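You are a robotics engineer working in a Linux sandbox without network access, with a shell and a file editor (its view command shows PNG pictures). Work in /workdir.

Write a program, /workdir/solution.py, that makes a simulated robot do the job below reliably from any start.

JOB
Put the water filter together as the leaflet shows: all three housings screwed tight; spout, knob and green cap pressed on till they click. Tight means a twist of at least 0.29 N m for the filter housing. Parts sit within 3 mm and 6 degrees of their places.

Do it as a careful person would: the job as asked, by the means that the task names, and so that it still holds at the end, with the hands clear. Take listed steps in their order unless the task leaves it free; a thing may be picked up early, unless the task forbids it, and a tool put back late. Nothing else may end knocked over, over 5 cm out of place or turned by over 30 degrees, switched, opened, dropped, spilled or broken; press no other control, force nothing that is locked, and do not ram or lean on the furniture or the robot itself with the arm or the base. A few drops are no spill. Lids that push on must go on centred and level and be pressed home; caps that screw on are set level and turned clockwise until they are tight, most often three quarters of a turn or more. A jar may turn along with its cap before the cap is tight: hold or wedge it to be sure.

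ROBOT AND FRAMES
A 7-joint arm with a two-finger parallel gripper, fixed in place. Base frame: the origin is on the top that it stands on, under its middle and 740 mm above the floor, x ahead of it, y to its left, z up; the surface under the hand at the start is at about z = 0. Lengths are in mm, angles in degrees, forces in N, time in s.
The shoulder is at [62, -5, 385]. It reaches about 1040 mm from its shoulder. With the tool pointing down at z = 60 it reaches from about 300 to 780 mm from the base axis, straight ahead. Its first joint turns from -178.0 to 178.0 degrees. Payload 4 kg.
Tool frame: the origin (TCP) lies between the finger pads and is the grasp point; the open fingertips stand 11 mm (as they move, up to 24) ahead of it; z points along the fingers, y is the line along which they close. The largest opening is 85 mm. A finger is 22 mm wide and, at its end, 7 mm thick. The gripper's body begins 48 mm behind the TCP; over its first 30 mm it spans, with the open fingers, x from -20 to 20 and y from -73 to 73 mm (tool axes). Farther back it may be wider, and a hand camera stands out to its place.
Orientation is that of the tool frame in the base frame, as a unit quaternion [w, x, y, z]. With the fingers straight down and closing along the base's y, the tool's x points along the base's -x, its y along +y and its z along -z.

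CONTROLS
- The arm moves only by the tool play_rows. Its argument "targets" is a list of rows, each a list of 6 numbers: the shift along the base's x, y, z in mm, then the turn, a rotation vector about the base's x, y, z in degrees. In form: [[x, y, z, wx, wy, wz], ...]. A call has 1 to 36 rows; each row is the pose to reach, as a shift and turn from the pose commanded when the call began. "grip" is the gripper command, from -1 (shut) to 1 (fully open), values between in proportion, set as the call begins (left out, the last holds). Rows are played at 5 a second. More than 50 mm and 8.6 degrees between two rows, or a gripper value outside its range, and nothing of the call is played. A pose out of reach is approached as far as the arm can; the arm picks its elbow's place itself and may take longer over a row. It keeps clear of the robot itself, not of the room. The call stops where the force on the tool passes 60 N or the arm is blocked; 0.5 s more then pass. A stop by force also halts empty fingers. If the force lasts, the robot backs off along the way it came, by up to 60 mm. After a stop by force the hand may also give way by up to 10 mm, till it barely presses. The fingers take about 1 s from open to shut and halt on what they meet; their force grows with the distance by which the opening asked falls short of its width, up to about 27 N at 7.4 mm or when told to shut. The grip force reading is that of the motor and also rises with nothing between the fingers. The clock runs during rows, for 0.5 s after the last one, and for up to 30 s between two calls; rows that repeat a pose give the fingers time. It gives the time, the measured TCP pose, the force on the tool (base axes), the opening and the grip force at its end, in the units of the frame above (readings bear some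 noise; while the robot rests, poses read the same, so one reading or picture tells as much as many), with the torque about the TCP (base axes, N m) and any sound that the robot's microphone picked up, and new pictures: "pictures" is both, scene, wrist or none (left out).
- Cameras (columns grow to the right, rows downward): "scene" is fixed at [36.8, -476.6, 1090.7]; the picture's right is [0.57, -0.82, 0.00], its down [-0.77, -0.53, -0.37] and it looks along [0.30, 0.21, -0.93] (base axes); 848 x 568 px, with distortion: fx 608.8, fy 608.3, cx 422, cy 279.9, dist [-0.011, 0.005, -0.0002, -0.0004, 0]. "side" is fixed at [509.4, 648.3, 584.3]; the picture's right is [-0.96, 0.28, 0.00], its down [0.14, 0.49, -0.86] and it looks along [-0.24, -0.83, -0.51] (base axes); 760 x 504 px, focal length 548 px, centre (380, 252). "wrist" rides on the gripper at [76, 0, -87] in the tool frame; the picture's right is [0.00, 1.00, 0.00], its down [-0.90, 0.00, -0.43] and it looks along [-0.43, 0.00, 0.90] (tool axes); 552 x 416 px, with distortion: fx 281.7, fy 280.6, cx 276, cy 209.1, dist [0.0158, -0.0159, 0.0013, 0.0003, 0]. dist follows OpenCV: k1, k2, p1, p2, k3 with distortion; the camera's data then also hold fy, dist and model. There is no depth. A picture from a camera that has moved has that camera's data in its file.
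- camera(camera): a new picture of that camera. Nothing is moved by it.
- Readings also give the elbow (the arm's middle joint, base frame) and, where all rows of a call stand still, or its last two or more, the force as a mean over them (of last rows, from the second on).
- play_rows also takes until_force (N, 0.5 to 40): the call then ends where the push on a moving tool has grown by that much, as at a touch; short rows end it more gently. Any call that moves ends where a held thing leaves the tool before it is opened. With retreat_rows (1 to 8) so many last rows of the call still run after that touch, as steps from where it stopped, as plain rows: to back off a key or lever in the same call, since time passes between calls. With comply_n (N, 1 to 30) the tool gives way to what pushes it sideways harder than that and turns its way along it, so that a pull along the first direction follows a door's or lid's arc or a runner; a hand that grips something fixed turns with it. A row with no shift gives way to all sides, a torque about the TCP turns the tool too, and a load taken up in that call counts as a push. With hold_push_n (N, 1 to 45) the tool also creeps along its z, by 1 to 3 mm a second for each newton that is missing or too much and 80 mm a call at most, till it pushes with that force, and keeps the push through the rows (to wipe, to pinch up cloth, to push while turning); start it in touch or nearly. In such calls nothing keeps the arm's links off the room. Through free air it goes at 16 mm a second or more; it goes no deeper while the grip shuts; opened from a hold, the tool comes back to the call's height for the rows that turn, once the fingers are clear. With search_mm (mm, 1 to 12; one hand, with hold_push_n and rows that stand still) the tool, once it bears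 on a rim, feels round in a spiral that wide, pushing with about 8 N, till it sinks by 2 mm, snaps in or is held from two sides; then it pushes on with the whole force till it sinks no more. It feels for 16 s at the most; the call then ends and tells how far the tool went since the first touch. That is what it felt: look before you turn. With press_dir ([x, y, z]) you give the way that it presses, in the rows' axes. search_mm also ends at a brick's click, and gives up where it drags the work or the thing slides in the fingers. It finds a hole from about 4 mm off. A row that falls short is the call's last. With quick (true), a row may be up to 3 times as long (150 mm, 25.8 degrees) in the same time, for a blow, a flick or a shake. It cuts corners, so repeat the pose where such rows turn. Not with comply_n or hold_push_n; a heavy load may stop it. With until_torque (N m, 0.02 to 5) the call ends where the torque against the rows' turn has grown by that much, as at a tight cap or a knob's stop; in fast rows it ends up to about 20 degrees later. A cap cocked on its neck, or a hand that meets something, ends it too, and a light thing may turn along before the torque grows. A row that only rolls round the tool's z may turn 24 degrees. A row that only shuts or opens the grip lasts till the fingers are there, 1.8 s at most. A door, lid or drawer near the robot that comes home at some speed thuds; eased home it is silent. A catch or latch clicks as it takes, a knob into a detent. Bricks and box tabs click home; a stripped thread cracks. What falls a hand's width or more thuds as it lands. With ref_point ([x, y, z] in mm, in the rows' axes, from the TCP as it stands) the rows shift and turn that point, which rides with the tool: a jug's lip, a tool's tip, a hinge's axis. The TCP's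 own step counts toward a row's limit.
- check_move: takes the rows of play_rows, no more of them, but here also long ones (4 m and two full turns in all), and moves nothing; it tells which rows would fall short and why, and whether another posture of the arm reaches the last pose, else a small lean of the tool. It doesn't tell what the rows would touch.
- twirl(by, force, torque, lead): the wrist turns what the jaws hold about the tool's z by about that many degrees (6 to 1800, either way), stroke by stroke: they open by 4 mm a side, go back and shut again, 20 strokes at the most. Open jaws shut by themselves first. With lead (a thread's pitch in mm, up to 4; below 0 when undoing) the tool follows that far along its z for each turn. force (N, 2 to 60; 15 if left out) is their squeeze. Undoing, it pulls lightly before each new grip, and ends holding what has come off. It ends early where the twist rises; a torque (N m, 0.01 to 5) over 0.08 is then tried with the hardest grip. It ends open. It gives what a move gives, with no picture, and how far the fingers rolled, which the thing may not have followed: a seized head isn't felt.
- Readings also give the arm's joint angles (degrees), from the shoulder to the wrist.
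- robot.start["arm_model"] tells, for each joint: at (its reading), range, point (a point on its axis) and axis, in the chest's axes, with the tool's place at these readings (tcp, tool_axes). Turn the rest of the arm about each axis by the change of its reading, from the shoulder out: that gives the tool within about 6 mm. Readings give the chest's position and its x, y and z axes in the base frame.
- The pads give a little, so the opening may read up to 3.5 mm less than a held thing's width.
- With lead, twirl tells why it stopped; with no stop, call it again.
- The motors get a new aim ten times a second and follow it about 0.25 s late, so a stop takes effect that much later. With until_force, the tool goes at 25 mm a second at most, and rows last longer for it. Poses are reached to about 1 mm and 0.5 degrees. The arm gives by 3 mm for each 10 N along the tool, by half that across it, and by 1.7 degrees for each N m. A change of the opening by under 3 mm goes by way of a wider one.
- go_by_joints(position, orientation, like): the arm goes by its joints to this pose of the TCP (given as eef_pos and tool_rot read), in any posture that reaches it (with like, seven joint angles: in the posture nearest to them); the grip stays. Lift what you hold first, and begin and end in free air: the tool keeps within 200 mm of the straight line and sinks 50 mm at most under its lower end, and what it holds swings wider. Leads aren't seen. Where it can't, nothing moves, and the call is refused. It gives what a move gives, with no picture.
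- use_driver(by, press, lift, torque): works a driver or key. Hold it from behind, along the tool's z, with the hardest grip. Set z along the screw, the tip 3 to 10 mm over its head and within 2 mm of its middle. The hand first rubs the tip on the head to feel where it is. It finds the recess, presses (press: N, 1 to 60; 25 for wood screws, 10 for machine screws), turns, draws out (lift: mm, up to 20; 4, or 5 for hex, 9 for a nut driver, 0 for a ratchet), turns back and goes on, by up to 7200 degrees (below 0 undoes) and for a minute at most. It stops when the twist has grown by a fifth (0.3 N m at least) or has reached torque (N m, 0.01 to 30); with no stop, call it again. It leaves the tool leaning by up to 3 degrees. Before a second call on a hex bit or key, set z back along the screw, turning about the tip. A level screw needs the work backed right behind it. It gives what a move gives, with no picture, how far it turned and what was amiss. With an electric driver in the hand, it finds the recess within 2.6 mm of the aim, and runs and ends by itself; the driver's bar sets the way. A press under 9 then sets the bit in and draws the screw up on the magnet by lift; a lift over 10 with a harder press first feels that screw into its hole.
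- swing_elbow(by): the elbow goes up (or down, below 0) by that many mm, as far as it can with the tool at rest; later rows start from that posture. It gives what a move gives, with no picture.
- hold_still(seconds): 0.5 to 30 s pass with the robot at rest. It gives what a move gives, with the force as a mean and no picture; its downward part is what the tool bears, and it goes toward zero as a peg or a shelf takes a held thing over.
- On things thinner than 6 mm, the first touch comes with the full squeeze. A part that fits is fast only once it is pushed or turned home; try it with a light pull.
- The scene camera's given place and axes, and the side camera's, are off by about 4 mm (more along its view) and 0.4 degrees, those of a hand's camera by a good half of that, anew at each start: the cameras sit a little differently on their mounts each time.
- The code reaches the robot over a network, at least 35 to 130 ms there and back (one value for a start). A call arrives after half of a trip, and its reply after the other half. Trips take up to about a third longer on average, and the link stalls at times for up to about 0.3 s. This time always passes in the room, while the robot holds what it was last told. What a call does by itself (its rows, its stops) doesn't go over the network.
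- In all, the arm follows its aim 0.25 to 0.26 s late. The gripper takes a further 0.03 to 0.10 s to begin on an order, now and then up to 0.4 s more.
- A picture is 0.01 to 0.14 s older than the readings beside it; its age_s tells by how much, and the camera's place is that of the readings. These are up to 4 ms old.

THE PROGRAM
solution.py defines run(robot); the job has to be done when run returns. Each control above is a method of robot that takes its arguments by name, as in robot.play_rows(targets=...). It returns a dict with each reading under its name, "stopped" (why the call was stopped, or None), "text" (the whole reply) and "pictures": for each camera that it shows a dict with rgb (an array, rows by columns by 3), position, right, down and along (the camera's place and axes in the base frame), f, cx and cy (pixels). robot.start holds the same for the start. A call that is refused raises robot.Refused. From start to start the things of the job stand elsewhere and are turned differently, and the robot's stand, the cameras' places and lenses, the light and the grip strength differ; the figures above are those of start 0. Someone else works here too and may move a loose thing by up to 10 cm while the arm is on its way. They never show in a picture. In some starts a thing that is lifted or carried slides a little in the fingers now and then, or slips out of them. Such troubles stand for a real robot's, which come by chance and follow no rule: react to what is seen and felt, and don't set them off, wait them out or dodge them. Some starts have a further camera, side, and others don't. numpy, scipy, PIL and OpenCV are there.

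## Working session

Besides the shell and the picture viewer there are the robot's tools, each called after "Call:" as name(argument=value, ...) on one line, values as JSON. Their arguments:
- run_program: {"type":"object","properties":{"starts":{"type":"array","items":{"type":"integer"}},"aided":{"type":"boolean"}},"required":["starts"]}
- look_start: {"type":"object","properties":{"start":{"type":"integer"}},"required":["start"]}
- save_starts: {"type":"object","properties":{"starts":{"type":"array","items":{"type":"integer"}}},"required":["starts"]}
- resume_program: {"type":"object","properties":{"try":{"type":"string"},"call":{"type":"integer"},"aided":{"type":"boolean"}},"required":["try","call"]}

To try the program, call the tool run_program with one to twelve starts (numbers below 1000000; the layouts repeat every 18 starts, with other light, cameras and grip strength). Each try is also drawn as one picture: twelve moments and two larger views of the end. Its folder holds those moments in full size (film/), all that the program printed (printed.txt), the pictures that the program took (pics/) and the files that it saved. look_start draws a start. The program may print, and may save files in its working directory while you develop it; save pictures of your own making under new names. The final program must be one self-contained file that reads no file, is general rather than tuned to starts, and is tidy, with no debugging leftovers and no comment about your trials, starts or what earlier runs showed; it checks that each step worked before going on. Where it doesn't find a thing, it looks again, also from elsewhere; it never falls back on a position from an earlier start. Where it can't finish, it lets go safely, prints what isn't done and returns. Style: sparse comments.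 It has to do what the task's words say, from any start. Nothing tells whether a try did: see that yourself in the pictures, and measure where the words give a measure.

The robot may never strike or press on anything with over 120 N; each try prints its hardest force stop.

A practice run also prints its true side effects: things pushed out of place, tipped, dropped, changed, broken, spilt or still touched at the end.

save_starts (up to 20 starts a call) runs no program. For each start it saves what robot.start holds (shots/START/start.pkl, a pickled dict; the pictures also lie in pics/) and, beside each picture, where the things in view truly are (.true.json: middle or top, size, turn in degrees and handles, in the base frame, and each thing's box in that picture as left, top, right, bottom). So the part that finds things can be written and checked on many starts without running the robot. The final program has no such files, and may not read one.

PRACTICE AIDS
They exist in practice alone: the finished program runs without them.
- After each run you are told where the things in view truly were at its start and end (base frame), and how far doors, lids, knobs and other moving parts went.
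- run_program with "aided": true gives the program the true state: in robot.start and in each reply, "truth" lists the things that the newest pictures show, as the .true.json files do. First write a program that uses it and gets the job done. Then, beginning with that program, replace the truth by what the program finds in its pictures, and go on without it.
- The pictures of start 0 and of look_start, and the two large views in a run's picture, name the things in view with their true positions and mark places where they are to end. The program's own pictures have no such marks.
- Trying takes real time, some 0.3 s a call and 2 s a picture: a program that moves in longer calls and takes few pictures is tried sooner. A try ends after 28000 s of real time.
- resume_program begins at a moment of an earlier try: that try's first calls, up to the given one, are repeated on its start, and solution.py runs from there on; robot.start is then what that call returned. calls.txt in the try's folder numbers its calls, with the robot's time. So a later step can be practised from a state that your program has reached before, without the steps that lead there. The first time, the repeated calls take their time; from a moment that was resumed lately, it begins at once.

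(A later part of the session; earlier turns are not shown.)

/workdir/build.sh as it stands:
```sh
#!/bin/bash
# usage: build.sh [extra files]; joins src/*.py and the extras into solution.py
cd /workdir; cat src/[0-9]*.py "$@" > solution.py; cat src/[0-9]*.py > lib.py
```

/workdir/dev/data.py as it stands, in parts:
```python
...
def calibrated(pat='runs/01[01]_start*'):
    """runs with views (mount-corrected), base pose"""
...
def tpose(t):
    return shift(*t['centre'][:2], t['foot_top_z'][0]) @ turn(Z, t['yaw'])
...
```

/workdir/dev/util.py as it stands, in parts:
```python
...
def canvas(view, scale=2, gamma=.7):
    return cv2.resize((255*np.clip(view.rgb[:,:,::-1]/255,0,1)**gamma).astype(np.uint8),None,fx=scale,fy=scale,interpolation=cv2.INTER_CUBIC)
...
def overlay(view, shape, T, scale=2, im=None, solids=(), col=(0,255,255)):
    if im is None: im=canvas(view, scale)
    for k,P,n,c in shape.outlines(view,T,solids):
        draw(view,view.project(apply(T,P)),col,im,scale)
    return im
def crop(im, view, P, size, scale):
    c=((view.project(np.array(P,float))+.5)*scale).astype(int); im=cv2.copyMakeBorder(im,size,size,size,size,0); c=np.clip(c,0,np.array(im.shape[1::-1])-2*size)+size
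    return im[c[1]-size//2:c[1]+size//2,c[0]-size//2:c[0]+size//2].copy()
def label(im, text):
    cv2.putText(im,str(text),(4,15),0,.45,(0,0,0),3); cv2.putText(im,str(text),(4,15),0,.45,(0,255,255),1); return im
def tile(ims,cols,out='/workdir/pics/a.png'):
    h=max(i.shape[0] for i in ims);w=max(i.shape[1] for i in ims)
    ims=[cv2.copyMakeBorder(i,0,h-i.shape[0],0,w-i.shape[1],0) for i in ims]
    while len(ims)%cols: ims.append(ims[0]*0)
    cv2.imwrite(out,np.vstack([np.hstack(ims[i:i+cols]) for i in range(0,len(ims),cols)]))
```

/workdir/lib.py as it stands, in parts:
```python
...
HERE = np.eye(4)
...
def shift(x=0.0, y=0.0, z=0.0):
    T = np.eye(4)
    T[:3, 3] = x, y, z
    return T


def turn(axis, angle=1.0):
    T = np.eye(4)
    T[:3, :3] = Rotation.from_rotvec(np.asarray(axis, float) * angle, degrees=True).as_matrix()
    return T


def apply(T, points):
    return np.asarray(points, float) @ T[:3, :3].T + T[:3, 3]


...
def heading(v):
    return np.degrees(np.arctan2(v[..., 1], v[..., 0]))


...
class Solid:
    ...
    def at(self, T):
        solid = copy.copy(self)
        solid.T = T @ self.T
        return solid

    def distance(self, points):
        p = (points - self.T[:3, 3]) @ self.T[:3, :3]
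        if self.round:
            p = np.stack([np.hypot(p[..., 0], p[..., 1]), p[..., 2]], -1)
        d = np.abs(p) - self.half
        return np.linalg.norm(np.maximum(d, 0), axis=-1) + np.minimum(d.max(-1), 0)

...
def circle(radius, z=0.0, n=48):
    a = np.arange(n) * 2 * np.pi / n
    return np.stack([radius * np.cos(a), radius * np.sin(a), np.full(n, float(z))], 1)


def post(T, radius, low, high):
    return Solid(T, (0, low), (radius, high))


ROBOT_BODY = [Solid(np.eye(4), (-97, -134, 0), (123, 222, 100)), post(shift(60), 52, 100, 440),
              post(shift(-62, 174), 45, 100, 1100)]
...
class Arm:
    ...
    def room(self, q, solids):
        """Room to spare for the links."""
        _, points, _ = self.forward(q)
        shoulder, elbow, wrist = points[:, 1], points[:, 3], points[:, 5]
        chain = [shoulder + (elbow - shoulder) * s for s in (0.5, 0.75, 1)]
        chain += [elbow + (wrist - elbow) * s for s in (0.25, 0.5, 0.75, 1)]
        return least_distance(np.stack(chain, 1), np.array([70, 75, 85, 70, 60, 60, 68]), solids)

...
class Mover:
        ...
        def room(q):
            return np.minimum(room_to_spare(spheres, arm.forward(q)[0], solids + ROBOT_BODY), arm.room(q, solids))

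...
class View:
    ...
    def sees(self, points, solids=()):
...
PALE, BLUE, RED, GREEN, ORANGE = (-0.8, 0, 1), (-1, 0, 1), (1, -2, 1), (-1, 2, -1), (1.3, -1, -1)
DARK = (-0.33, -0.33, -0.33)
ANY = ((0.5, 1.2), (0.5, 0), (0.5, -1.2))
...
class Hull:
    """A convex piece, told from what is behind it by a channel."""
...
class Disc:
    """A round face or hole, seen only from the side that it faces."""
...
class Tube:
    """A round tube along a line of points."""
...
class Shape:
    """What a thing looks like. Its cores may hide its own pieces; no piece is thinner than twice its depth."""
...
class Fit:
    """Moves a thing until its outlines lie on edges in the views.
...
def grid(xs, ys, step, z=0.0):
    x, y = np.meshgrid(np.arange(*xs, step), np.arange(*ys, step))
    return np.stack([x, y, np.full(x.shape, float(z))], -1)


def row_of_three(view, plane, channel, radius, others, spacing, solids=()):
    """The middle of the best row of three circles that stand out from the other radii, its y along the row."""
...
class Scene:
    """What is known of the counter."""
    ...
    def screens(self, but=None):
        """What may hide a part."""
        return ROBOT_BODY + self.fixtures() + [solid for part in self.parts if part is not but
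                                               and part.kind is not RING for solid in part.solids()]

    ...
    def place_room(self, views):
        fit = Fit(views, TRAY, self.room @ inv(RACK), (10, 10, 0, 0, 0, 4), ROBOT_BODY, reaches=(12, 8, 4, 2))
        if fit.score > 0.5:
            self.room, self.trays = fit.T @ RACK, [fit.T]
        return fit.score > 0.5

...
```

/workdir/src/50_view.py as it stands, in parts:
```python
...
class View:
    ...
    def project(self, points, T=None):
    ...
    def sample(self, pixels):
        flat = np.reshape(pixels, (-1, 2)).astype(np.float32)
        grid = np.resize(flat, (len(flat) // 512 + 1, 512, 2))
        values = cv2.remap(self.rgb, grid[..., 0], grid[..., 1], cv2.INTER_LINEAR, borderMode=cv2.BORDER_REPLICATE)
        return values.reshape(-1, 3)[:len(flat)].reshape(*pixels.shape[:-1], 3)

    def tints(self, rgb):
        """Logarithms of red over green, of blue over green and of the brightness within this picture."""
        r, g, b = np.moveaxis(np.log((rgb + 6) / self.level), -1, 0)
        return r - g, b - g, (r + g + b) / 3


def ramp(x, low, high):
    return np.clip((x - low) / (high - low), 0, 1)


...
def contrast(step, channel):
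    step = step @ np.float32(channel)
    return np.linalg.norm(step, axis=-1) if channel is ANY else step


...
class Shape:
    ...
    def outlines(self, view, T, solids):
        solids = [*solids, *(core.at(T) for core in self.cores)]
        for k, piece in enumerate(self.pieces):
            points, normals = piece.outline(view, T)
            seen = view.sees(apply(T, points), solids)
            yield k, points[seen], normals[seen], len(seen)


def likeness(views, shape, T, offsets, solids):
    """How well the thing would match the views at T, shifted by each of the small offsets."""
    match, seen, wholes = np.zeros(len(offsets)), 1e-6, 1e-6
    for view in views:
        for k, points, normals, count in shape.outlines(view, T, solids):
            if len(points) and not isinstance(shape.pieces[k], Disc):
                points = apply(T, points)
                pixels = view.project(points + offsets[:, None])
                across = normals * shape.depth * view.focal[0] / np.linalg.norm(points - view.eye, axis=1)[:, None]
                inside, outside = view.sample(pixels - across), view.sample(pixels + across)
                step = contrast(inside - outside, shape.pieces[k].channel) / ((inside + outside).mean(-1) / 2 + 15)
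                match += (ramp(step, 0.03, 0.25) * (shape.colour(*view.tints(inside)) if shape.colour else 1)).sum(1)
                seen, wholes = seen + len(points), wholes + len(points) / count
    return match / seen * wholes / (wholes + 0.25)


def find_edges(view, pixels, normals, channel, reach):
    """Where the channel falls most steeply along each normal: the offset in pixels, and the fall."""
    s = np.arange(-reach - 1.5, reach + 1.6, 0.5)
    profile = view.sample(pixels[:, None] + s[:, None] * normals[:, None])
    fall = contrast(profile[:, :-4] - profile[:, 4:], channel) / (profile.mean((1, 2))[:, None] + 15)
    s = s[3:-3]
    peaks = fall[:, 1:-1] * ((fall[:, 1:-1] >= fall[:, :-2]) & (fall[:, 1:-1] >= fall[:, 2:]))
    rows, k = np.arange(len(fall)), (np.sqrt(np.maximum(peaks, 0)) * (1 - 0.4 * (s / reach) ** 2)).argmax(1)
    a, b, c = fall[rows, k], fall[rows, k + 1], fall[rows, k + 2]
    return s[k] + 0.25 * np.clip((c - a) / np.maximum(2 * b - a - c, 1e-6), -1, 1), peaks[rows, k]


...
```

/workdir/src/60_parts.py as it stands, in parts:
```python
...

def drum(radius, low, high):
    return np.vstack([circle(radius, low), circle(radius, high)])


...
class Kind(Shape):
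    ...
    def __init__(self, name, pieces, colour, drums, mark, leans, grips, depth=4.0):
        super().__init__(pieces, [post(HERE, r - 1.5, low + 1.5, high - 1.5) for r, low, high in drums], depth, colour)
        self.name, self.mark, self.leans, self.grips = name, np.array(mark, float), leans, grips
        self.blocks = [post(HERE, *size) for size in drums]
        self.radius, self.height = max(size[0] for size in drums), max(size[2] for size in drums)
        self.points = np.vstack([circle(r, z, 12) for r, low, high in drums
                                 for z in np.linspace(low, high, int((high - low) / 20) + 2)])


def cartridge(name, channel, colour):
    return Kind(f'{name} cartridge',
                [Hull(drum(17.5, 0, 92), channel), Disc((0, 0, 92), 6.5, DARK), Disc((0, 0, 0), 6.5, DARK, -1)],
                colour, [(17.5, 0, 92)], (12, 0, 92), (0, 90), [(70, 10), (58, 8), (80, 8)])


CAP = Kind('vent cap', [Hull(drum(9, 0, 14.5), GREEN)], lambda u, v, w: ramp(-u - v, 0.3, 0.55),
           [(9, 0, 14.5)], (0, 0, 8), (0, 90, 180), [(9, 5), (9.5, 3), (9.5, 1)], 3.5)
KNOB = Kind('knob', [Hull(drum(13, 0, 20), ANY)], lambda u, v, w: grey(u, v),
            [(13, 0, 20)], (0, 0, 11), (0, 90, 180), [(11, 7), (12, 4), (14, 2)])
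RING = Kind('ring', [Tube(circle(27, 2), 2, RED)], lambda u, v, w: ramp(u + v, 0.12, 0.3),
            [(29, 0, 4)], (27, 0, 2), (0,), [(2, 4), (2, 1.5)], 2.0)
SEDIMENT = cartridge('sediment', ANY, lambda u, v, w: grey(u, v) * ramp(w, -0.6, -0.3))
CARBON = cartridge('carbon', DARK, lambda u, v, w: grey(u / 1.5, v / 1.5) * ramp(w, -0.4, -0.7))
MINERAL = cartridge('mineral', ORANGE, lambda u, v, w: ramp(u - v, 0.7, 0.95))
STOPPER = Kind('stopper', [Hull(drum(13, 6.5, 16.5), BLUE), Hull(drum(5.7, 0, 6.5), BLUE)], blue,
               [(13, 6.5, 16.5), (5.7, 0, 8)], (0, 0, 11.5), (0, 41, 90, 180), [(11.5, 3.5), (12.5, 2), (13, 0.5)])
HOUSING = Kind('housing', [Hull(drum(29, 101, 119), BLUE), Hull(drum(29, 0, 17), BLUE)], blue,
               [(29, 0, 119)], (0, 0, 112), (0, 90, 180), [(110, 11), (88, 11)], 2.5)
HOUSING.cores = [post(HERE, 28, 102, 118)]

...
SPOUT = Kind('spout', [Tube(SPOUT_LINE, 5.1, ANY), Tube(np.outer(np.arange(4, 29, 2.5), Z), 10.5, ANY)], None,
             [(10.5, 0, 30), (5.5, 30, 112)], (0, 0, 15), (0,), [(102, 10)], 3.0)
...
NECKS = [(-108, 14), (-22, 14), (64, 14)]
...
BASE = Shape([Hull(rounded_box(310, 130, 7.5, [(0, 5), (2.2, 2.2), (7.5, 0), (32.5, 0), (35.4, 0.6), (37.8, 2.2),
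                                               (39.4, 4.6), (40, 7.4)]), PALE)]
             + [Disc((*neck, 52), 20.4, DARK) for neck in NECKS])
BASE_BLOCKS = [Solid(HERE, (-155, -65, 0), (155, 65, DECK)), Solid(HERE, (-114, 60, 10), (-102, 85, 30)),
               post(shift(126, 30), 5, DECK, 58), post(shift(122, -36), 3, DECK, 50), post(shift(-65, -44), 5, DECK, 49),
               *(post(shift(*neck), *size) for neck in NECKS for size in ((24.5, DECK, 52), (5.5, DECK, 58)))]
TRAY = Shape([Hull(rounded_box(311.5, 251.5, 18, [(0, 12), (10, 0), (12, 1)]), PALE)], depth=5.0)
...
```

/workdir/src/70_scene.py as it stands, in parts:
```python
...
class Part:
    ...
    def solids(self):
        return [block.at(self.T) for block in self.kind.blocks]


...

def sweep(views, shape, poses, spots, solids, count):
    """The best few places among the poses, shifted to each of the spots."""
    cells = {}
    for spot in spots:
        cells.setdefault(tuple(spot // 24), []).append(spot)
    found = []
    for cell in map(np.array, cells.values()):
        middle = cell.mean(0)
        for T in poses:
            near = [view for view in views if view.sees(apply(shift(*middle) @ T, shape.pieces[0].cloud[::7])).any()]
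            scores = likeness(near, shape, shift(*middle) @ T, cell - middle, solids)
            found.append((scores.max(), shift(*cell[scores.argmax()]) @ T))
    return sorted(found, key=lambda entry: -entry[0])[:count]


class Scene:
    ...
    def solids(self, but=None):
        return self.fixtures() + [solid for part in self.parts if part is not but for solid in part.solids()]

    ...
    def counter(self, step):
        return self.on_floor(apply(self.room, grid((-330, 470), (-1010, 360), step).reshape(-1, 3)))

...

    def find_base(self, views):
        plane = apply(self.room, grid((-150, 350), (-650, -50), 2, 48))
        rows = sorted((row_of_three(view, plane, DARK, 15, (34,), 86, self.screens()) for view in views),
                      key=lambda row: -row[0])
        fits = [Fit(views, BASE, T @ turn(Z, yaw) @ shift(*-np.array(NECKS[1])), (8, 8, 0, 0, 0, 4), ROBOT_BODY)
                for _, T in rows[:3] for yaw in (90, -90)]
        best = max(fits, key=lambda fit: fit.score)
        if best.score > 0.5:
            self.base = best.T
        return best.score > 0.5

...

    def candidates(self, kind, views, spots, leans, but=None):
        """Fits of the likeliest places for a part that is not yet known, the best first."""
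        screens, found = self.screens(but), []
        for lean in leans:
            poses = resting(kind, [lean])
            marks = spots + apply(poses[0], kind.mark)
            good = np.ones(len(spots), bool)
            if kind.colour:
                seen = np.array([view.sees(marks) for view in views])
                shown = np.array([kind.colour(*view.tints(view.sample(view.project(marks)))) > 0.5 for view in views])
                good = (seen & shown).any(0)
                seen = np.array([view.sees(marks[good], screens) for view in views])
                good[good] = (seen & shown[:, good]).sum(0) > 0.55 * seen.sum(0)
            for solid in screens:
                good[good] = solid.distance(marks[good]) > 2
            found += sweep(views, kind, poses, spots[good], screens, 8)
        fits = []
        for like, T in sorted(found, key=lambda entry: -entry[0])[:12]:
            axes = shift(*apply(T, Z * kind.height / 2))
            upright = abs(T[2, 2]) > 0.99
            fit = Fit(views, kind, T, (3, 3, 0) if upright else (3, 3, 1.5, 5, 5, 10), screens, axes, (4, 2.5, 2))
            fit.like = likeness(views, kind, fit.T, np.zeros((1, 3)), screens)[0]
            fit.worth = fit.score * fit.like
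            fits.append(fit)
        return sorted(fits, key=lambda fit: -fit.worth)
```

```bash
cd /workdir && cat > t1.py <<'E'
from dev.data import *
R=calibrated('runs/010_start[03]')+calibrated('runs/011_start43')
ims=[]
r=R[2]; sv=[v for v in r['views'] if v.tag in('home','survey')]
sc=Scene(r['F']); sc.place_room(sv)
plane = apply(sc.room, grid((-150, 350), (-650, -50), 2, 48))
for v in sv:
    s,T=row_of_three(v, plane, DARK, 15, (34,), 86, sc.screens()); print(round(s,2),dd(r['B'],T))
for r in R[:2]:
    vs=[v for v in r['views'] if v.tag!='scene']
    for name in ('housing','stopper'):
      for t in [t for t in r['things'] if key(t)==name][:2]:
        k=KINDS[name]; f=Fit(vs,k,tpose(t),(3,3,0)); print(name,t['tilt'],np.round(f.p[12:],2),round(f.score,2))
        best=sorted(vs,key=lambda v:np.linalg.norm(v.eye-t['centre'])+1e3*(1-v.sees(apply(f.T,k.points)).mean()))
        for v in best[:2]: ims.append(crop(overlay(v,k,f.T,3),v,apply(f.T,(0,0,k.height*.6)),400,3))
tile(ims,4)
E
python3 t1.py
```

```text
0.04 [ 263.1 -108.1 -104.8]
0.03 [ 265.1 -178.8 -114.9]
0.02 [ 178.6 -142.8 -138.5]
0.06 [ 251.4 -104.8 -107.4]
0.05 [-251.1 -204.7  173.5]
0.04 [-254.1  194.2  -20.5]
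housing 0 [-0.21 -0.13] 0.62
housing 0 [-0.13  0.01] 0.66
stopper 41 [-0.03  0.  ] 0.57
stopper 0 [-0.43  0.  ] 0.59
housing 0 [-0.22 -0.  ] 0.5
housing 0 [-0.18 -0.08] 0.79
stopper 0 [-0.12 -0.02] 0.47
stopper 0 [-0.14  0.  ] 0.56
```

View /workdir/pics/a.png

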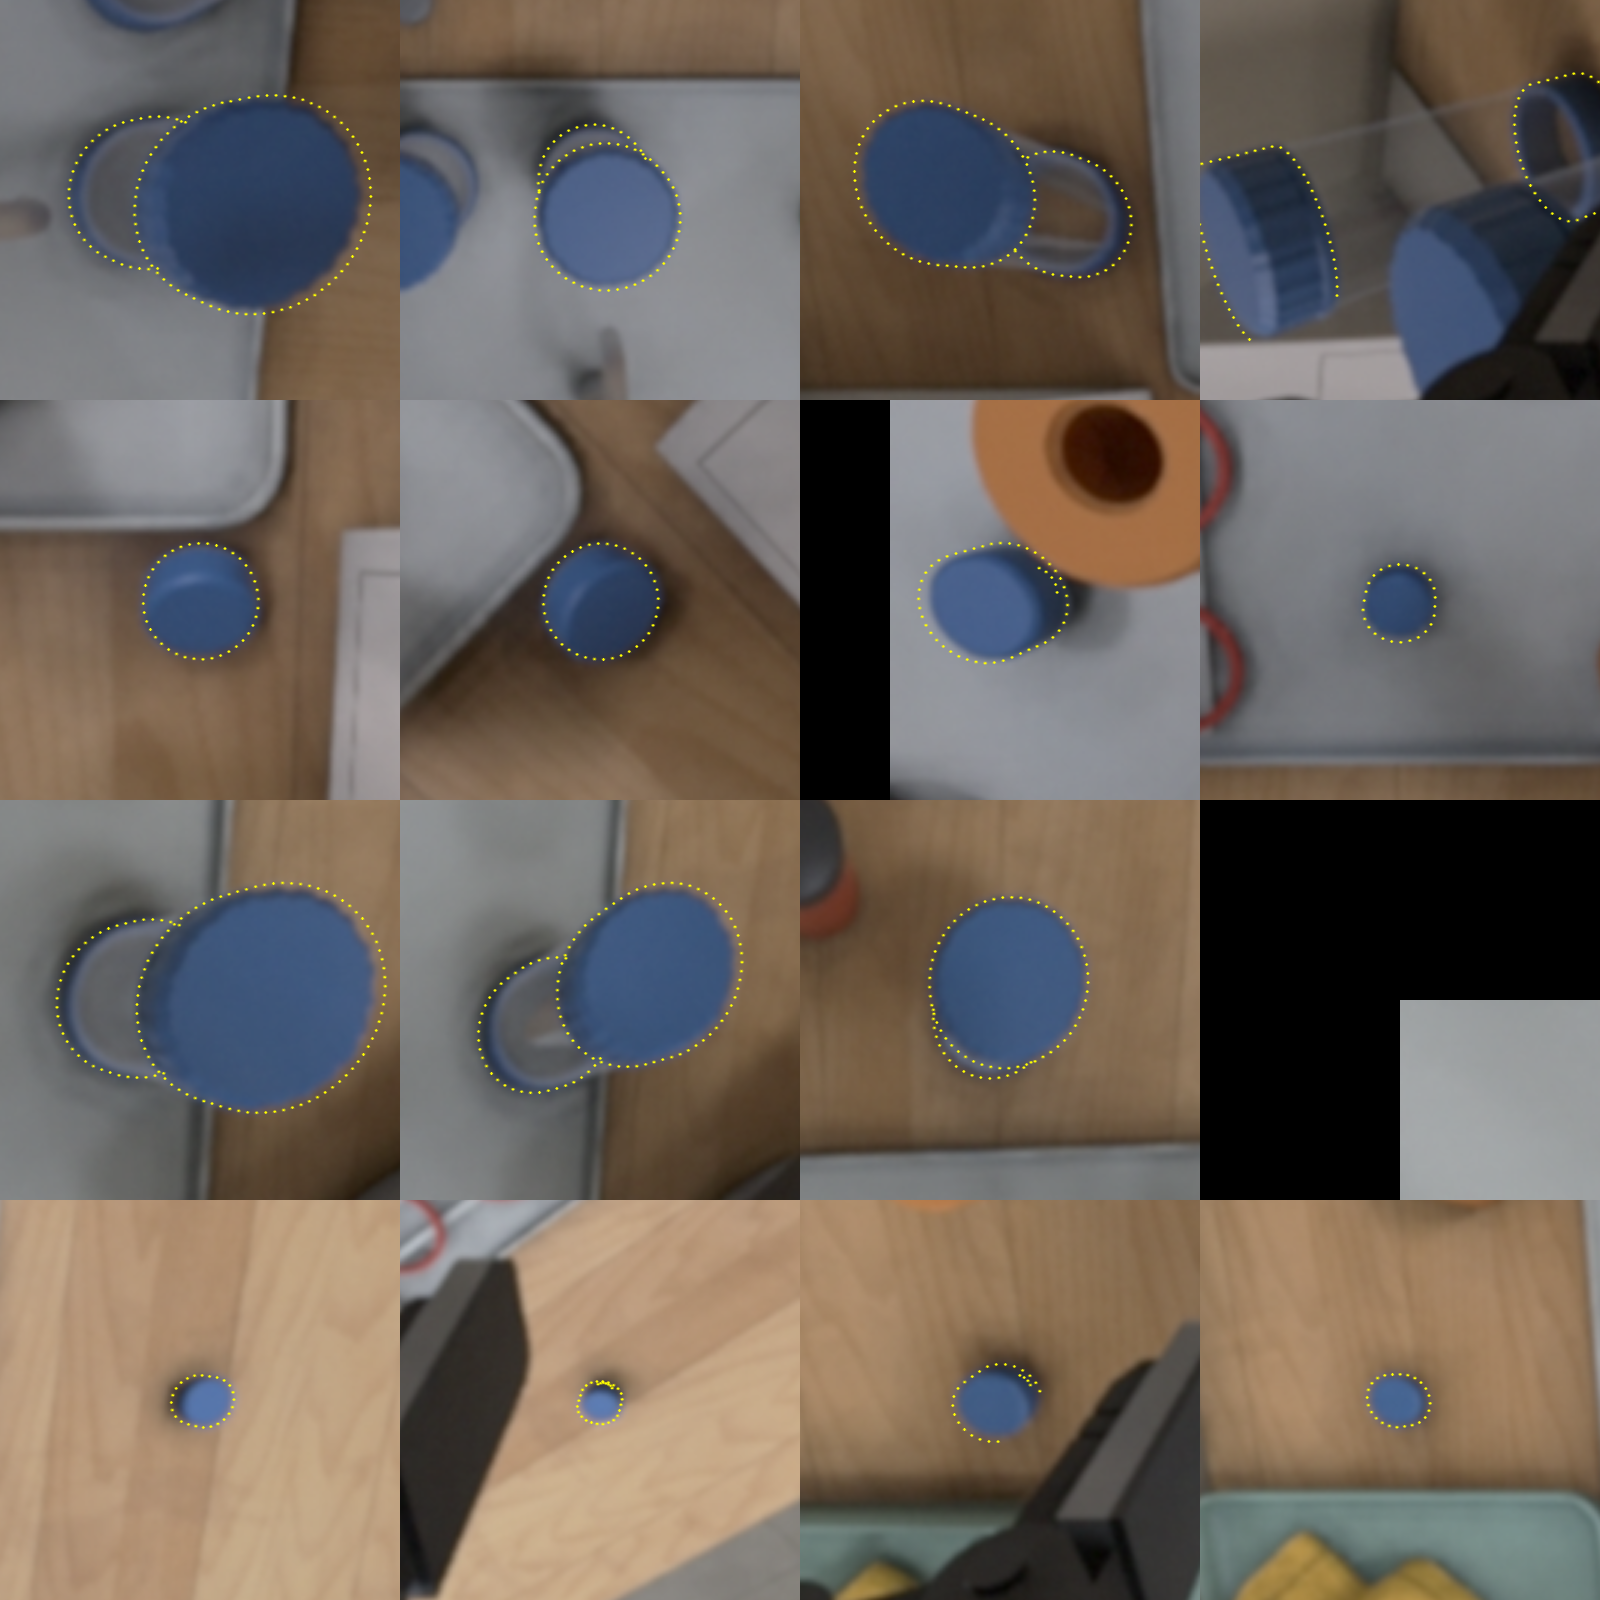

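```bash
cd /workdir && python3 - <<'E'
s=open('src/60_parts.py').read()
s=s.replace('''def drum(radius, low, high):
    return np.vstack([circle(radius, low), circle(radius, high)])
''','''def drum(radius, low, high, rounding=1.0):
    edge = rounding * np.array([(0, 1), (0.3, 0.3), (1, 0)])
    return np.vstack([circle(radius - inset, z, 36) for inset, depth in edge for z in (low + depth, high - depth)])
''')
open('src/60_parts.py','w').write(s)
E
./build.sh; cat > t1.py <<'E'
from dev.data import *
from scipy.optimize import minimize
import sys
R=calibrated()
def fitshape(name,make,x0,steps):
    cases=[]
    for r in R:
        sol=[post(tpose(o),o['size'][0]/2,0,o['size'][2]) for o in r['things'] if key(o) not in('base','ring')]
        others=[o for o in r['things'] if key(o) not in('base','ring')]
        for t in r['things']:
            if key(t) not in name or t['tilt']>1: continue
            T=tpose(t); T[2,3]=4 if 3<=T[2,3]<=5 else 0 if T[2,3]<2 else T[2,3]
            s=[a for a,o in zip(sol,others) if o is not t]+ROBOT_BODY+[b.at(r['B']) for b in BASE_BLOCKS[:1]]
            vs=[v for v in r['views'] if v.tag!='scene' and v.sees(apply(T,KINDS[key(t)].points),s).mean()>.95 and np.linalg.norm(v.eye-t['centre'])<420]
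            if len(vs)>=2: cases.append((vs,T,key(t)))
    cases=sorted(cases,key=lambda c:-len(c[0]))[:10]
    def ev(x,show=False):
        o=[]
        for vs,T,k in cases:
            f=Fit(vs,make(x,k),T,(3,3,0),reaches=(3,2)); o.append((f.score,f.p[12],f.p[-1],*(f.T-T)[:2,3]))
        o=np.array(o)
        if show: print(name,len(cases),np.round(x,2),np.round(o.mean(0),2),np.round(o.std(0),2),flush=True)
        return -o[:,0].mean()+.5*abs(o[:,1].mean())+.3*abs(o[:,2].mean())
    x0=np.array(x0,float); ev(x0,True)
    res=minimize(ev,x0,method='Nelder-Mead',options=dict(maxfev=70,initial_simplex=np.vstack([x0,x0+np.diag(steps)]))); ev(res.x,True)
if sys.argv[1]=='a':
    fitshape(['vent'],lambda x,k:Shape([Hull(drum(x[0],0,x[1],x[2]),GREEN)]),(9,14.5,1),(-.5,-1,1))
    fitshape(['knob'],lambda x,k:Shape([Hull(drum(x[0],0,x[1],x[2]),ANY)]),(13,20,1),(-.5,-1,1))
    fitshape(['stopper'],lambda x,k:Shape([Hull(drum(x[0],x[3],x[1],x[2]),BLUE)]),(13,16,2,6.5),(-.5,-1,1,-1))
    fitshape(['ring'],lambda x,k:Shape([Tube(circle(x[0],x[1]),x[2],RED)]),(27,2,2),(-.5,-.5,.3))
else:
    fitshape(['housing'],lambda x,k:Shape([Hull(drum(x[0],x[3],x[1],x[2]),BLUE),Hull(drum(x[4],0,x[5],1),BLUE)],[post(HERE,26,103,116)]),(29,118,2,101,28.5,17),(-.5,-1.5,1,-1.5,-1,-2))
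    fitshape(['mineral','carbon'],lambda x,k:Shape([Hull(drum(x[0],0,x[1],x[2]),ORANGE if k=='mineral' else DARK),Disc((0,0,x[1]),x[3],DARK)]),(17.5,92,1,6.5),(-.5,-1,1,.5))
    r=[r for r in R if r['start']==43][0]
    tile([canvas(v,1,1) for v in r['views'] if v.tag in('survey','base')][1:],3)
E
python3 t1.py a & python3 t1.py b; wait
```

```text
['vent'] 3 [ 9.  14.5  1. ] [ 0.73 -0.2  -0.2   0.07  0.46] [0.07 0.04 0.04 0.51 0.5 ]
['housing'] 10 [ 29.  118.    2.  101.   28.5  17. ] [ 0.7  -0.26  0.01 -0.01  0.32] [0.06 0.07 0.03 1.   0.91]
['vent'] 3 [ 8.28 14.91  1.14] [ 0.89 -0.   -0.   -0.03  0.41] [0.03 0.04 0.04 0.49 0.55]
['knob'] 10 [13. 20.  1.] [ 0.73 -0.05 -0.05  0.12 -0.02] [0.11 0.07 0.07 0.63 0.47]
['knob'] 10 [13.07 16.93  0.09] [0.79 0.   0.   0.26 0.02] [0.1  0.06 0.06 0.76 0.58]
['stopper'] 10 [13.  16.   2.   6.5] [ 0.83 -0.12 -0.12 -0.1   0.07] [0.09 0.08 0.08 0.6  0.89]
['housing'] 10 [ 28.38 116.18   1.41  97.94  28.63  21.58] [ 0.83  0.01 -0.    0.3   0.15] [0.05 0.06 0.03 0.74 0.81]
['mineral', 'carbon'] 10 [17.5 92.   1.   6.5] [ 0.82  0.24  0.05 -0.24  0.17] [0.11 0.13 0.04 0.69 0.56]
['stopper'] 10 [12.52 16.12  1.5   5.96] [ 0.87 -0.   -0.   -0.13  0.09] [0.07 0.08 0.08 0.62 0.9 ]
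['ring'] 4 [27.  2.  2.] [ 0.98  0.09  0.09 -0.45 -0.07] [0.03 0.08 0.08 0.39 0.56]
['ring'] 4 [26.8   1.85  2.13] [ 0.99  0.    0.   -0.51 -0.05] [0.02 0.09 0.09 0.36 0.62]
['mineral', 'carbon'] 10 [18.02 90.13  0.47  6.6 ] [ 0.97  0.   -0.   -0.16  0.23] [0.03 0.1  0.05 0.73 0.72]
```

View /workdir/pics/a.png

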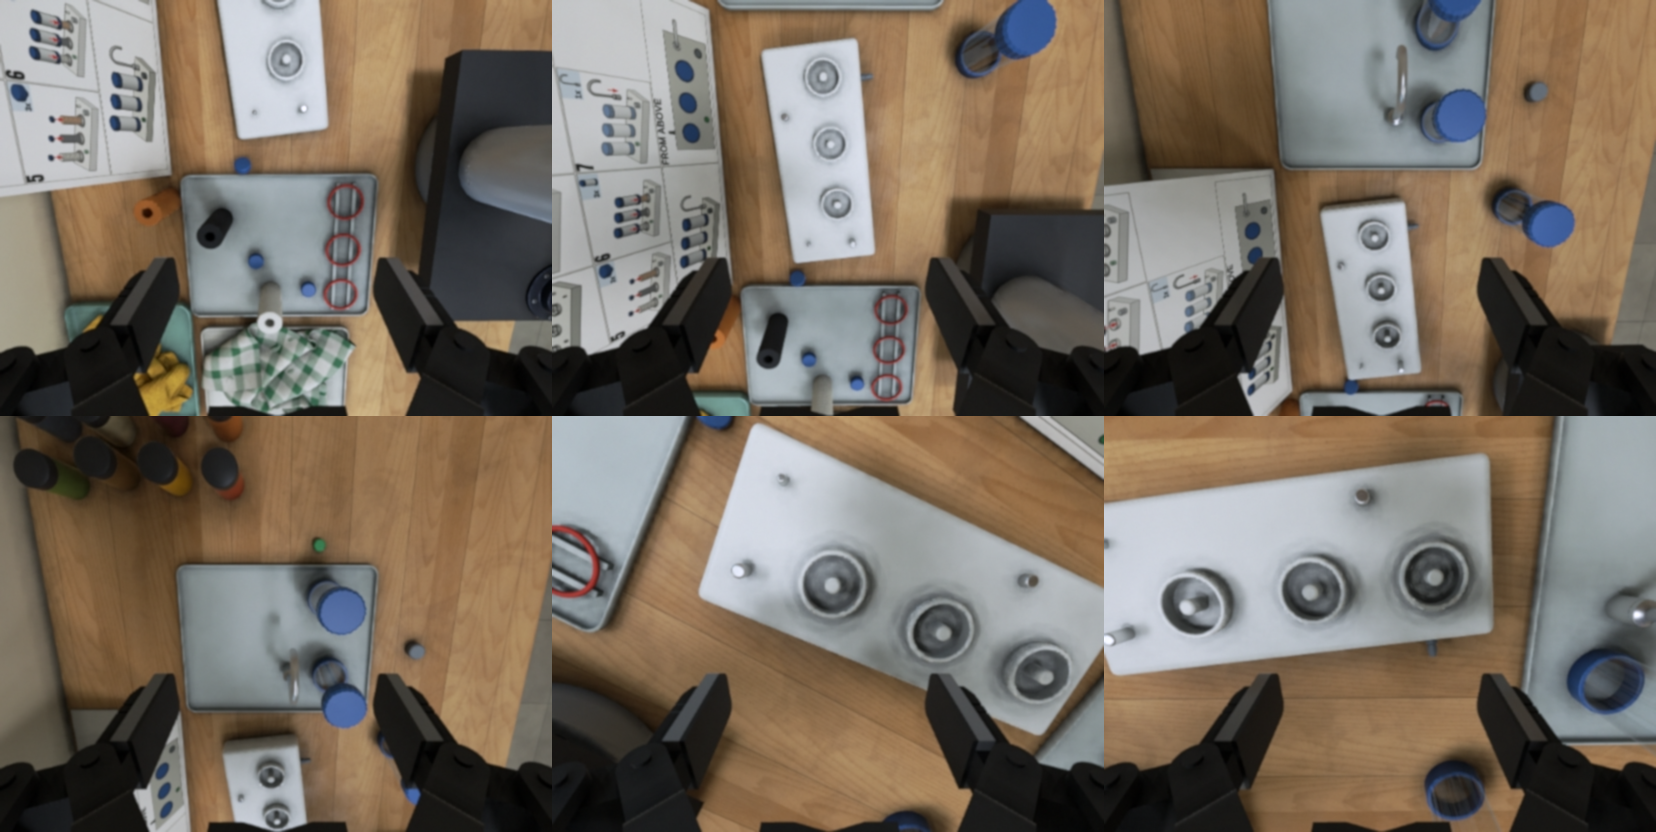

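```bash
cd /workdir && python3 - <<'E'
s=open('src/60_parts.py').read()
s=s.replace("[Hull(drum(17.5, 0, 92), channel), Disc((0, 0, 92), 6.5, DARK), Disc((0, 0, 0), 6.5, DARK, -1)]","[Hull(drum(18, 0, 90.2, 0.5), channel), Disc((0, 0, 90.2), 6.6, DARK), Disc((0, 0, 0), 6.6, DARK, -1)]")
s=s.replace("drum(9, 0, 14.5), GREEN","drum(8.4, 0, 14.8), GREEN").replace("drum(13, 0, 20), ANY","drum(13, 0, 18), ANY")
s=s.replace("drum(13, 6.5, 16.5), BLUE","drum(12.5, 6, 16.1, 1.5), BLUE").replace("Hull(drum(29, 101, 119), BLUE), Hull(drum(29, 0, 17), BLUE)","Hull(drum(28.4, 98, 116.2, 1.4), BLUE), Hull(drum(28.6, 0, 21.5), BLUE)")
s=s.replace("HOUSING.cores = [post(HERE, 28, 102, 118)]","HOUSING.cores = [post(HERE, 27, 99.5, 114.5)]")
s=s.replace("[post(HERE, r - 1.5, low + 1.5, high - 1.5) for r, low, high in drums]","[post(HERE, r - 2, low + 1.5, high - 4) for r, low, high in drums]")
s=s.replace("(27, 0, 2), (0,), [(2, 4), (2, 1.5)], 2.0)","(27, 0, 2), (0,), [(2, 4), (2, 1.5)], 2.0)\nRING.cores = []")
s=s.replace("for neck in NECKS])\nBASE_BLOCKS","for neck in NECKS], depth=5.0)\nBASE_BLOCKS")
open('src/60_parts.py','w').write(s)
s=open('src/70_scene.py').read()
a=s.index("    def find_base"); b=s.index("    def candidates")
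s=s[:a]+'''    def find_box(self, views, shape, xs, ys, yaws):
        """The best fit of a tray or the base, with its middle within these bounds of the room."""
        spots = apply(self.room, grid(xs, ys, 6).reshape(-1, 3))
        poses = [turn(Z, heading(self.room[:3, 0]) + yaw) for yaw in yaws]
        fits = [Fit(views, shape, T @ turn(Z, yaw), (6, 6, 0, 0, 0, 3), self.screens())
                for _, T in sweep(views, shape, poses, spots, self.screens(), 3, 100) for yaw in (0, 180)]
        return max(fits, key=lambda fit: fit.score)

'''+s[b:]
s=s.replace("def sweep(views, shape, poses, spots, solids, count):","def sweep(views, shape, poses, spots, solids, count, size=30):").replace("tuple(spot // 24)","(spot[0] // size, spot[1] // size, spot[2])")
open('src/70_scene.py','w').write(s)
E
./build.sh; cat > t1.py <<'E'
from dev.data import *
import time,sys
ims=[]
for r in calibrated(sys.argv[1]):
    sv=[v for v in r['views'] if v.tag in('home','survey')]
    sc=Scene(r['F']@shift(6,-7)@turn(Z,3)); t0=time.time()
    a=sc.place_room(sv); b=sc.find_box(sv,BASE,(-20,220),(-440,-240),range(0,180,4)); sc.base=b.T; t1=time.time()
    c=sc.find_box(sv,TRAY,(20,190),(-780,-580),range(-20,21,4)); sc.trays.append(c.T)
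    t=[t for t in r['things'] if key(t)=='spout'][0]
    print(r['start'],round(b.score,2),round(c.score,2),dd(r['B'],sc.base),round(t1-t0),round(time.time()-t1),end=' ')
    sc.parts.append(Part(SPOUT,tpose(t)@shift(-27)))
    for y in(-81,0,81): sc.parts.append(Part(RING,sc.room@shift(0,y,12)))
    t0=time.time()
    for name,n in (('housing',3),('mineral',1),('carbon',1),('stopper',3),('vent',1),('sediment',1),('knob',1)):
        k=KINDS[name]; spots=sc.counter(3.5)
        tr=np.array([t['centre'] for t in r['things'] if key(t)==name])
        fits=sc.candidates(k,sv,spots,(0,)); got=[]; rest=None
        for f in fits:
            if all(np.linalg.norm((f.T-g.T)[:2,3])>2*k.radius-3 for g in got):
                if len(got)<n: got.append(f)
                elif rest is None: rest=f
        err=[np.linalg.norm(tr[:,:2]-f.T[:2,3],axis=1).min() for f in got]
        if name=='knob':
            for f in got+[rest]:
                v=max(sv,key=lambda v:v.sees(apply(f.T,k.points),sc.screens()).mean()-np.linalg.norm(v.eye-f.T[:3,3])/1000)
                ims.append(label(crop(overlay(v,k,f.T,3),v,f.T[:3,3],200,3),'%.2f %.2f'%(f.score,f.like)))
        for f in got: sc.parts.append(Part(k,f.T))
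        print(name[:4],'%.2f/%.2f/%.0f%s'%(min([f.worth for f in got]+[1]),rest.worth if rest else 0,max(err+[0]),'!!' if len(got)<n or max(err)>4 else ''),end=' ')
    print(round(time.time()-t0))
tile(ims,6,sys.argv[2])
E
python3 t1.py 'runs/010_*' pics/b1.png > o1.txt & python3 t1.py 'runs/011_*' pics/b2.png >o2.txt; wait; cat o1.txt o2.txt; python3 -c "
import cv2,numpy as np
cv2.imwrite('pics/a.png',np.vstack([cv2.imread('pics/b1.png'),cv2.imread('pics/b2.png')]))"
```

```text
0 0.98 0.94 [-0.1  0.   0. ] 10 1 hous 0.50/0.00/2 mine 0.87/0.11/2 carb 0.83/0.07/2 stop 0.79/0.00/2 vent 0.69/0.00/2 sedi 0.71/0.24/2 knob 0.60/0.39/3 16
3 0.97 0.91 [0.1 0.  0.1] 14 1 hous 0.50/0.00/2 mine 0.89/0.08/1 carb 0.94/0.06/2 stop 0.62/0.00/2 vent 0.83/0.00/1 sedi 0.76/0.33/2 knob 0.52/0.44/3 17
9 0.98 0.87 [-0.  0.  0.] 13 1 hous 0.43/0.00/1 mine 0.91/0.13/1 carb 0.91/0.12/1 stop 0.80/0.00/2 vent 0.67/0.00/1 sedi 0.55/0.35/1 knob 0.51/0.37/2 16
12 0.96 0.89 [ 0. -0.  0.] 11 1 hous 0.45/0.00/1 mine 0.91/0.09/1 carb 0.49/0.09/1 stop 0.63/0.00/2 vent 0.77/0.00/0 sedi 0.79/0.35/1 knob 0.76/0.48/1 16
14 0.98 0.68 [ 0.1 -0.1 -0. ] 10 1 hous 0.37/0.00/1 mine 0.89/0.16/2 carb 0.86/0.11/1 stop 0.74/0.00/3 vent 0.76/0.00/1 sedi 0.54/0.20/1 knob 0.76/0.44/2 14
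16 0.98 0.78 [-0. -0.  0.] 10 1 hous 0.40/0.00/1 mine 0.87/0.13/1 carb 0.87/0.06/0 stop 0.73/0.00/0 vent 0.74/0.00/0 sedi 0.65/0.21/1 knob 0.57/0.37/1 12
20 0.99 0.86 [-0. -0. -0.] 10 1 hous 0.54/0.00/1 mine 0.59/0.14/0 carb 0.85/0.07/0 stop 0.59/0.00/1 vent 0.85/0.00/0 sedi 0.70/0.22/0 knob 0.57/0.38/1 14
42 0.95 0.85 [0. 0. 0.] 10 1 hous 0.57/0.00/1 mine 0.82/0.13/1 carb 0.88/0.10/1 stop 0.48/0.00/1 vent 0.81/0.00/1 sedi 0.68/0.18/0 knob 0.81/0.38/0 13
1 0.97 0.85 [ 0. -0. -0.] 14 1 hous 0.53/0.00/1 mine 0.83/0.12/1 carb 0.92/0.05/1 stop 0.69/0.00/1 vent 0.86/0.00/1 sedi 0.52/0.32/1 knob 0.69/0.43/1 17
22 0.99 0.99 [-0.  0.  0.] 12 1 hous 0.52/0.00/1 mine 0.90/0.14/1 carb 0.89/0.07/2 stop 0.32/0.00/2 vent 0.85/0.00/1 sedi 0.72/0.36/1 knob 0.75/0.46/1 16
43 0.98 0.87 [0.1 0.  0. ] 10 1 hous 0.37/0.00/1 mine 0.87/0.11/1 carb 0.94/0.13/1 stop 0.69/0.00/2 vent 0.79/0.00/1 sedi 0.29/0.28/149!! knob 0.65/0.43/1 15
62 0.98 0.86 [ 0. -0. -0.] 10 1 hous 0.42/0.00/1 mine 0.89/0.14/1 carb 0.87/0.08/1 stop 0.74/0.00/1 vent 0.75/0.00/1 sedi 0.70/0.24/1 knob 0.68/0.39/1 14
82 0.99 0.89 [0. 0. 0.] 11 1 hous 0.45/0.00/1 mine 0.66/0.18/1 carb 0.94/0.09/1 stop 0.76/0.00/1 vent 0.70/0.00/1 sedi 0.67/0.38/1 knob 0.51/0.42/1 15
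101 0.98 0.91 [-0.1  0.  -0. ] 9 1 hous 0.34/0.00/1 mine 0.88/0.16/2 carb 0.88/0.12/1 stop 0.71/0.00/2 vent 0.62/0.00/1 sedi 0.58/0.31/1 knob 0.60/0.40/1 15
121 0.98 0.91 [-0.  0. -0.] 13 1 hous 0.23/0.00/1 mine 0.86/0.17/1 carb 0.93/0.08/1 stop 0.65/0.00/1 vent 0.83/0.00/0 sedi 0.63/0.29/1 knob 0.43/0.35/774!! 17
141 0.98 0.79 [-0.1 -0.  -0. ] 12 1 hous 0.57/0.00/1 mine 0.84/0.18/0 carb 0.90/0.09/1 stop 0.85/0.00/1 vent 0.89/0.00/0 sedi 0.75/0.20/0 knob 0.64/0.51/1 14
161 0.99 0.96 [ 0. -0.  0.] 9 1 hous 0.36/0.00/1 mine 0.81/0.16/1 carb 0.86/0.11/1 stop 0.61/0.00/1 vent 0.87/0.00/1 sedi 0.69/0.28/1 knob 0.50/0.41/1 14
```

View /workdir/pics/a.png

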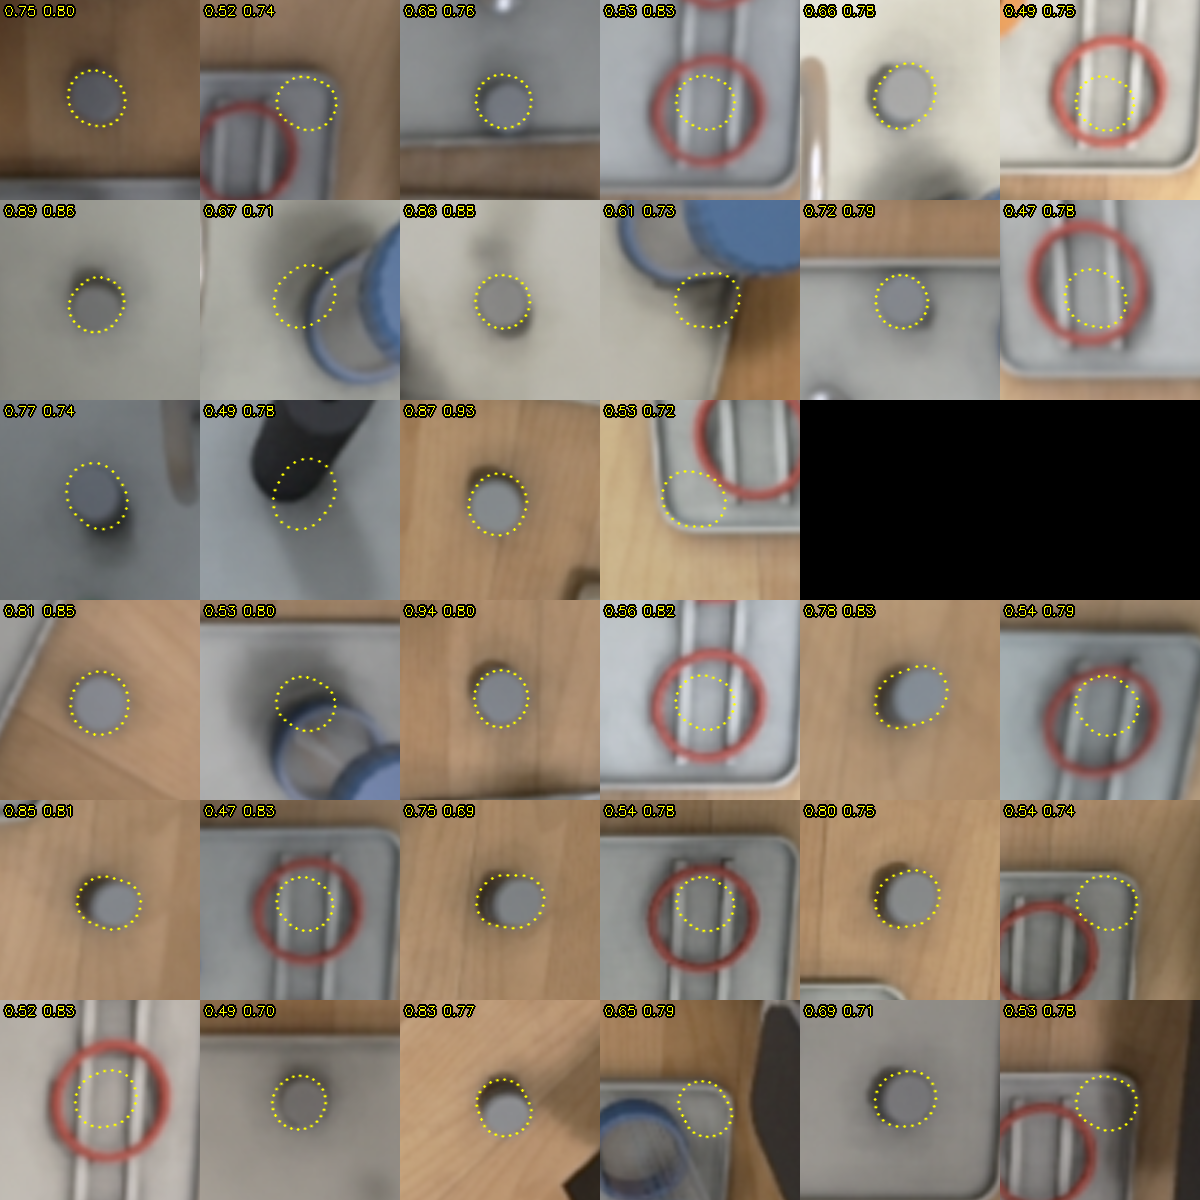

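```bash
cd /workdir && python3 - <<'E'
s=open('src/50_view.py').read()
a=s.index("def likeness"); b=s.index("def find_edges")
s=s[:a]+'''def likeness(views, shape, T, offsets, solids):
    """How well the thing would match the views at T, shifted by each of the small offsets."""
    match, seen = np.zeros((len(shape.pieces), len(offsets))), np.full(len(shape.pieces), 1e-6)
    for view in views:
        for k, points, normals, count in shape.outlines(view, T, solids):
            if len(points):
                share, every = len(points) / count, count // 32 + 1
                points, normals = apply(T, points[::every]), normals[::every]
                pixels = view.project(points + offsets[:, None])
                across = normals * shape.depth * view.focal[0] / np.linalg.norm(points - view.eye, axis=1)[:, None]
                inside, outside = view.sample(pixels - across), view.sample(pixels + across)
                step = contrast(inside - outside, shape.pieces[k].channel) / ((inside + outside).mean(-1) / 2 + 15)
                coloured = shape.colour(*view.tints(inside)) if shape.colour and k == 0 else 1
                match[k] += share * (ramp(step, 0.03, 0.25) * coloured).mean(1)
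                seen[k] += share
    weights = np.minimum(seen, 1) * np.where(np.arange(len(seen)), 0.5, 1)
    return np.exp(weights @ np.log(match / seen[:, None] + 0.02) / weights.sum()) * seen[0] / (seen[0] + 0.25)


'''+s[b:]
open('src/50_view.py','w').write(s)
s=open('src/70_scene.py').read()
s=s.replace("sweep(views, shape, poses, spots, self.screens(), 3, 100)","sweep(views, Shape(shape.pieces[:1], depth=5), poses, spots, self.screens(), 3, 100)")
s=s.replace('''            for solid in screens:
                good[good] = solid.distance(marks[good]) > 2
''','''            for solid in self.solids(but) + ROBOT_BODY:
                near = good & (solid.distance(marks) < kind.radius + kind.height)
                if len(poses) == 1:
                    good[near] = solid.distance(spots[near, None] + apply(poses[0], kind.points)).min(1) > -4
                good[near] &= solid.distance(marks[near]) > 0
''')
open('src/70_scene.py','w').write(s)
E
./build.sh; python3 t1.py 'runs/010_*' pics/b1.png > o1.txt & python3 t1.py 'runs/011_*' pics/b2.png >o2.txt; wait; cat o1.txt o2.txt | cut -d']' -f2
```

```text
 4 1 hous 0.58/0.00/2 mine 0.91/0.01/2 carb 0.86/0.07/2 stop 0.80/0.00/2 vent 0.71/0.00/2 sedi 0.77/0.27/2 knob 0.61/0.40/3 16
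 5 1 hous 0.58/0.00/2 mine 0.90/0.01/1 carb 0.96/0.05/2 stop 0.63/0.00/2 vent 0.84/0.00/1 sedi 0.80/0.17/2 knob 0.53/0.37/3 18
 6 1 hous 0.59/0.00/1 mine 0.93/0.02/1 carb 0.93/0.03/1 stop 0.81/0.00/2 vent 0.68/0.00/1 sedi 0.63/0.19/1 knob 0.52/0.42/2 20
 5 1 hous 0.57/0.00/1 mine 0.93/0.02/1 carb 0.60/0.04/1 stop 0.64/0.00/2 vent 0.78/0.00/0 sedi 0.84/0.24/1 knob 0.78/0.40/1 20
 5 1 hous 0.49/0.00/1 mine 0.90/0.03/2 carb 0.89/0.03/1 stop 0.75/0.00/3 vent 0.78/0.00/1 sedi 0.63/0.20/1 knob 0.77/0.45/2 20
 6 1 hous 0.66/0.00/1 mine 0.88/0.02/1 carb 0.89/0.05/0 stop 0.75/0.00/0 vent 0.76/0.00/0 sedi 0.72/0.19/1 knob 0.58/0.37/1 16
 5 1 hous 0.55/0.00/1 mine 0.67/0.03/0 carb 0.89/0.06/0 stop 0.60/0.00/1 vent 0.87/0.00/0 sedi 0.77/0.22/0 knob 0.58/0.39/1 18
 5 1 hous 0.70/0.00/1 mine 0.84/0.03/1 carb 0.92/0.05/1 stop 0.30/0.00/1 vent 0.83/0.00/1 sedi 0.74/0.23/0 knob 0.82/0.40/0 18
 6 1 hous 0.58/0.00/1 mine 0.87/0.03/1 carb 0.94/0.06/1 stop 0.70/0.00/1 vent 0.88/0.00/1 sedi 0.62/0.20/1 knob 0.70/0.36/1 17
 5 1 hous 0.58/0.00/1 mine 0.92/0.01/1 carb 0.92/0.09/2 stop 0.24/0.00/2 vent 0.87/0.00/1 sedi 0.78/0.21/1 knob 0.77/0.43/1 18
 5 1 hous 0.52/0.00/1 mine 0.89/0.02/1 carb 0.96/0.06/1 stop 0.70/0.00/2 vent 0.80/0.00/1 sedi 0.72/0.24/0 knob 0.66/0.42/1 18
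 5 1 hous 0.72/0.00/1 mine 0.91/0.01/1 carb 0.91/0.05/1 stop 0.75/0.00/1 vent 0.76/0.00/1 sedi 0.76/0.21/1 knob 0.70/0.36/1 17
 5 1 hous 0.58/0.00/1 mine 0.74/0.03/1 carb 0.96/0.05/1 stop 0.78/0.00/1 vent 0.72/0.00/1 sedi 0.73/0.21/1 knob 0.52/0.40/1 19
 5 1 hous 0.59/0.00/1 mine 0.90/0.04/2 carb 0.91/0.10/1 stop 0.72/0.00/2 vent 0.64/0.00/1 sedi 0.67/0.23/1 knob 0.61/0.52/1 19
 6 1 hous 0.52/0.00/1 mine 0.88/0.04/1 carb 0.95/0.04/1 stop 0.67/0.00/1 vent 0.85/0.00/0 sedi 0.71/0.21/1 knob 0.49/0.31/2 22
 6 1 hous 0.74/0.00/1 mine 0.86/0.09/0 carb 0.92/0.07/1 stop 0.87/0.00/1 vent 0.90/0.00/0 sedi 0.83/0.24/0 knob 0.65/0.52/1 19
 4 1 hous 0.61/0.00/1 mine 0.82/0.10/1 carb 0.89/0.11/1 stop 0.62/0.00/1 vent 0.89/0.00/1 sedi 0.74/0.22/1 knob 0.51/0.42/1 19
```

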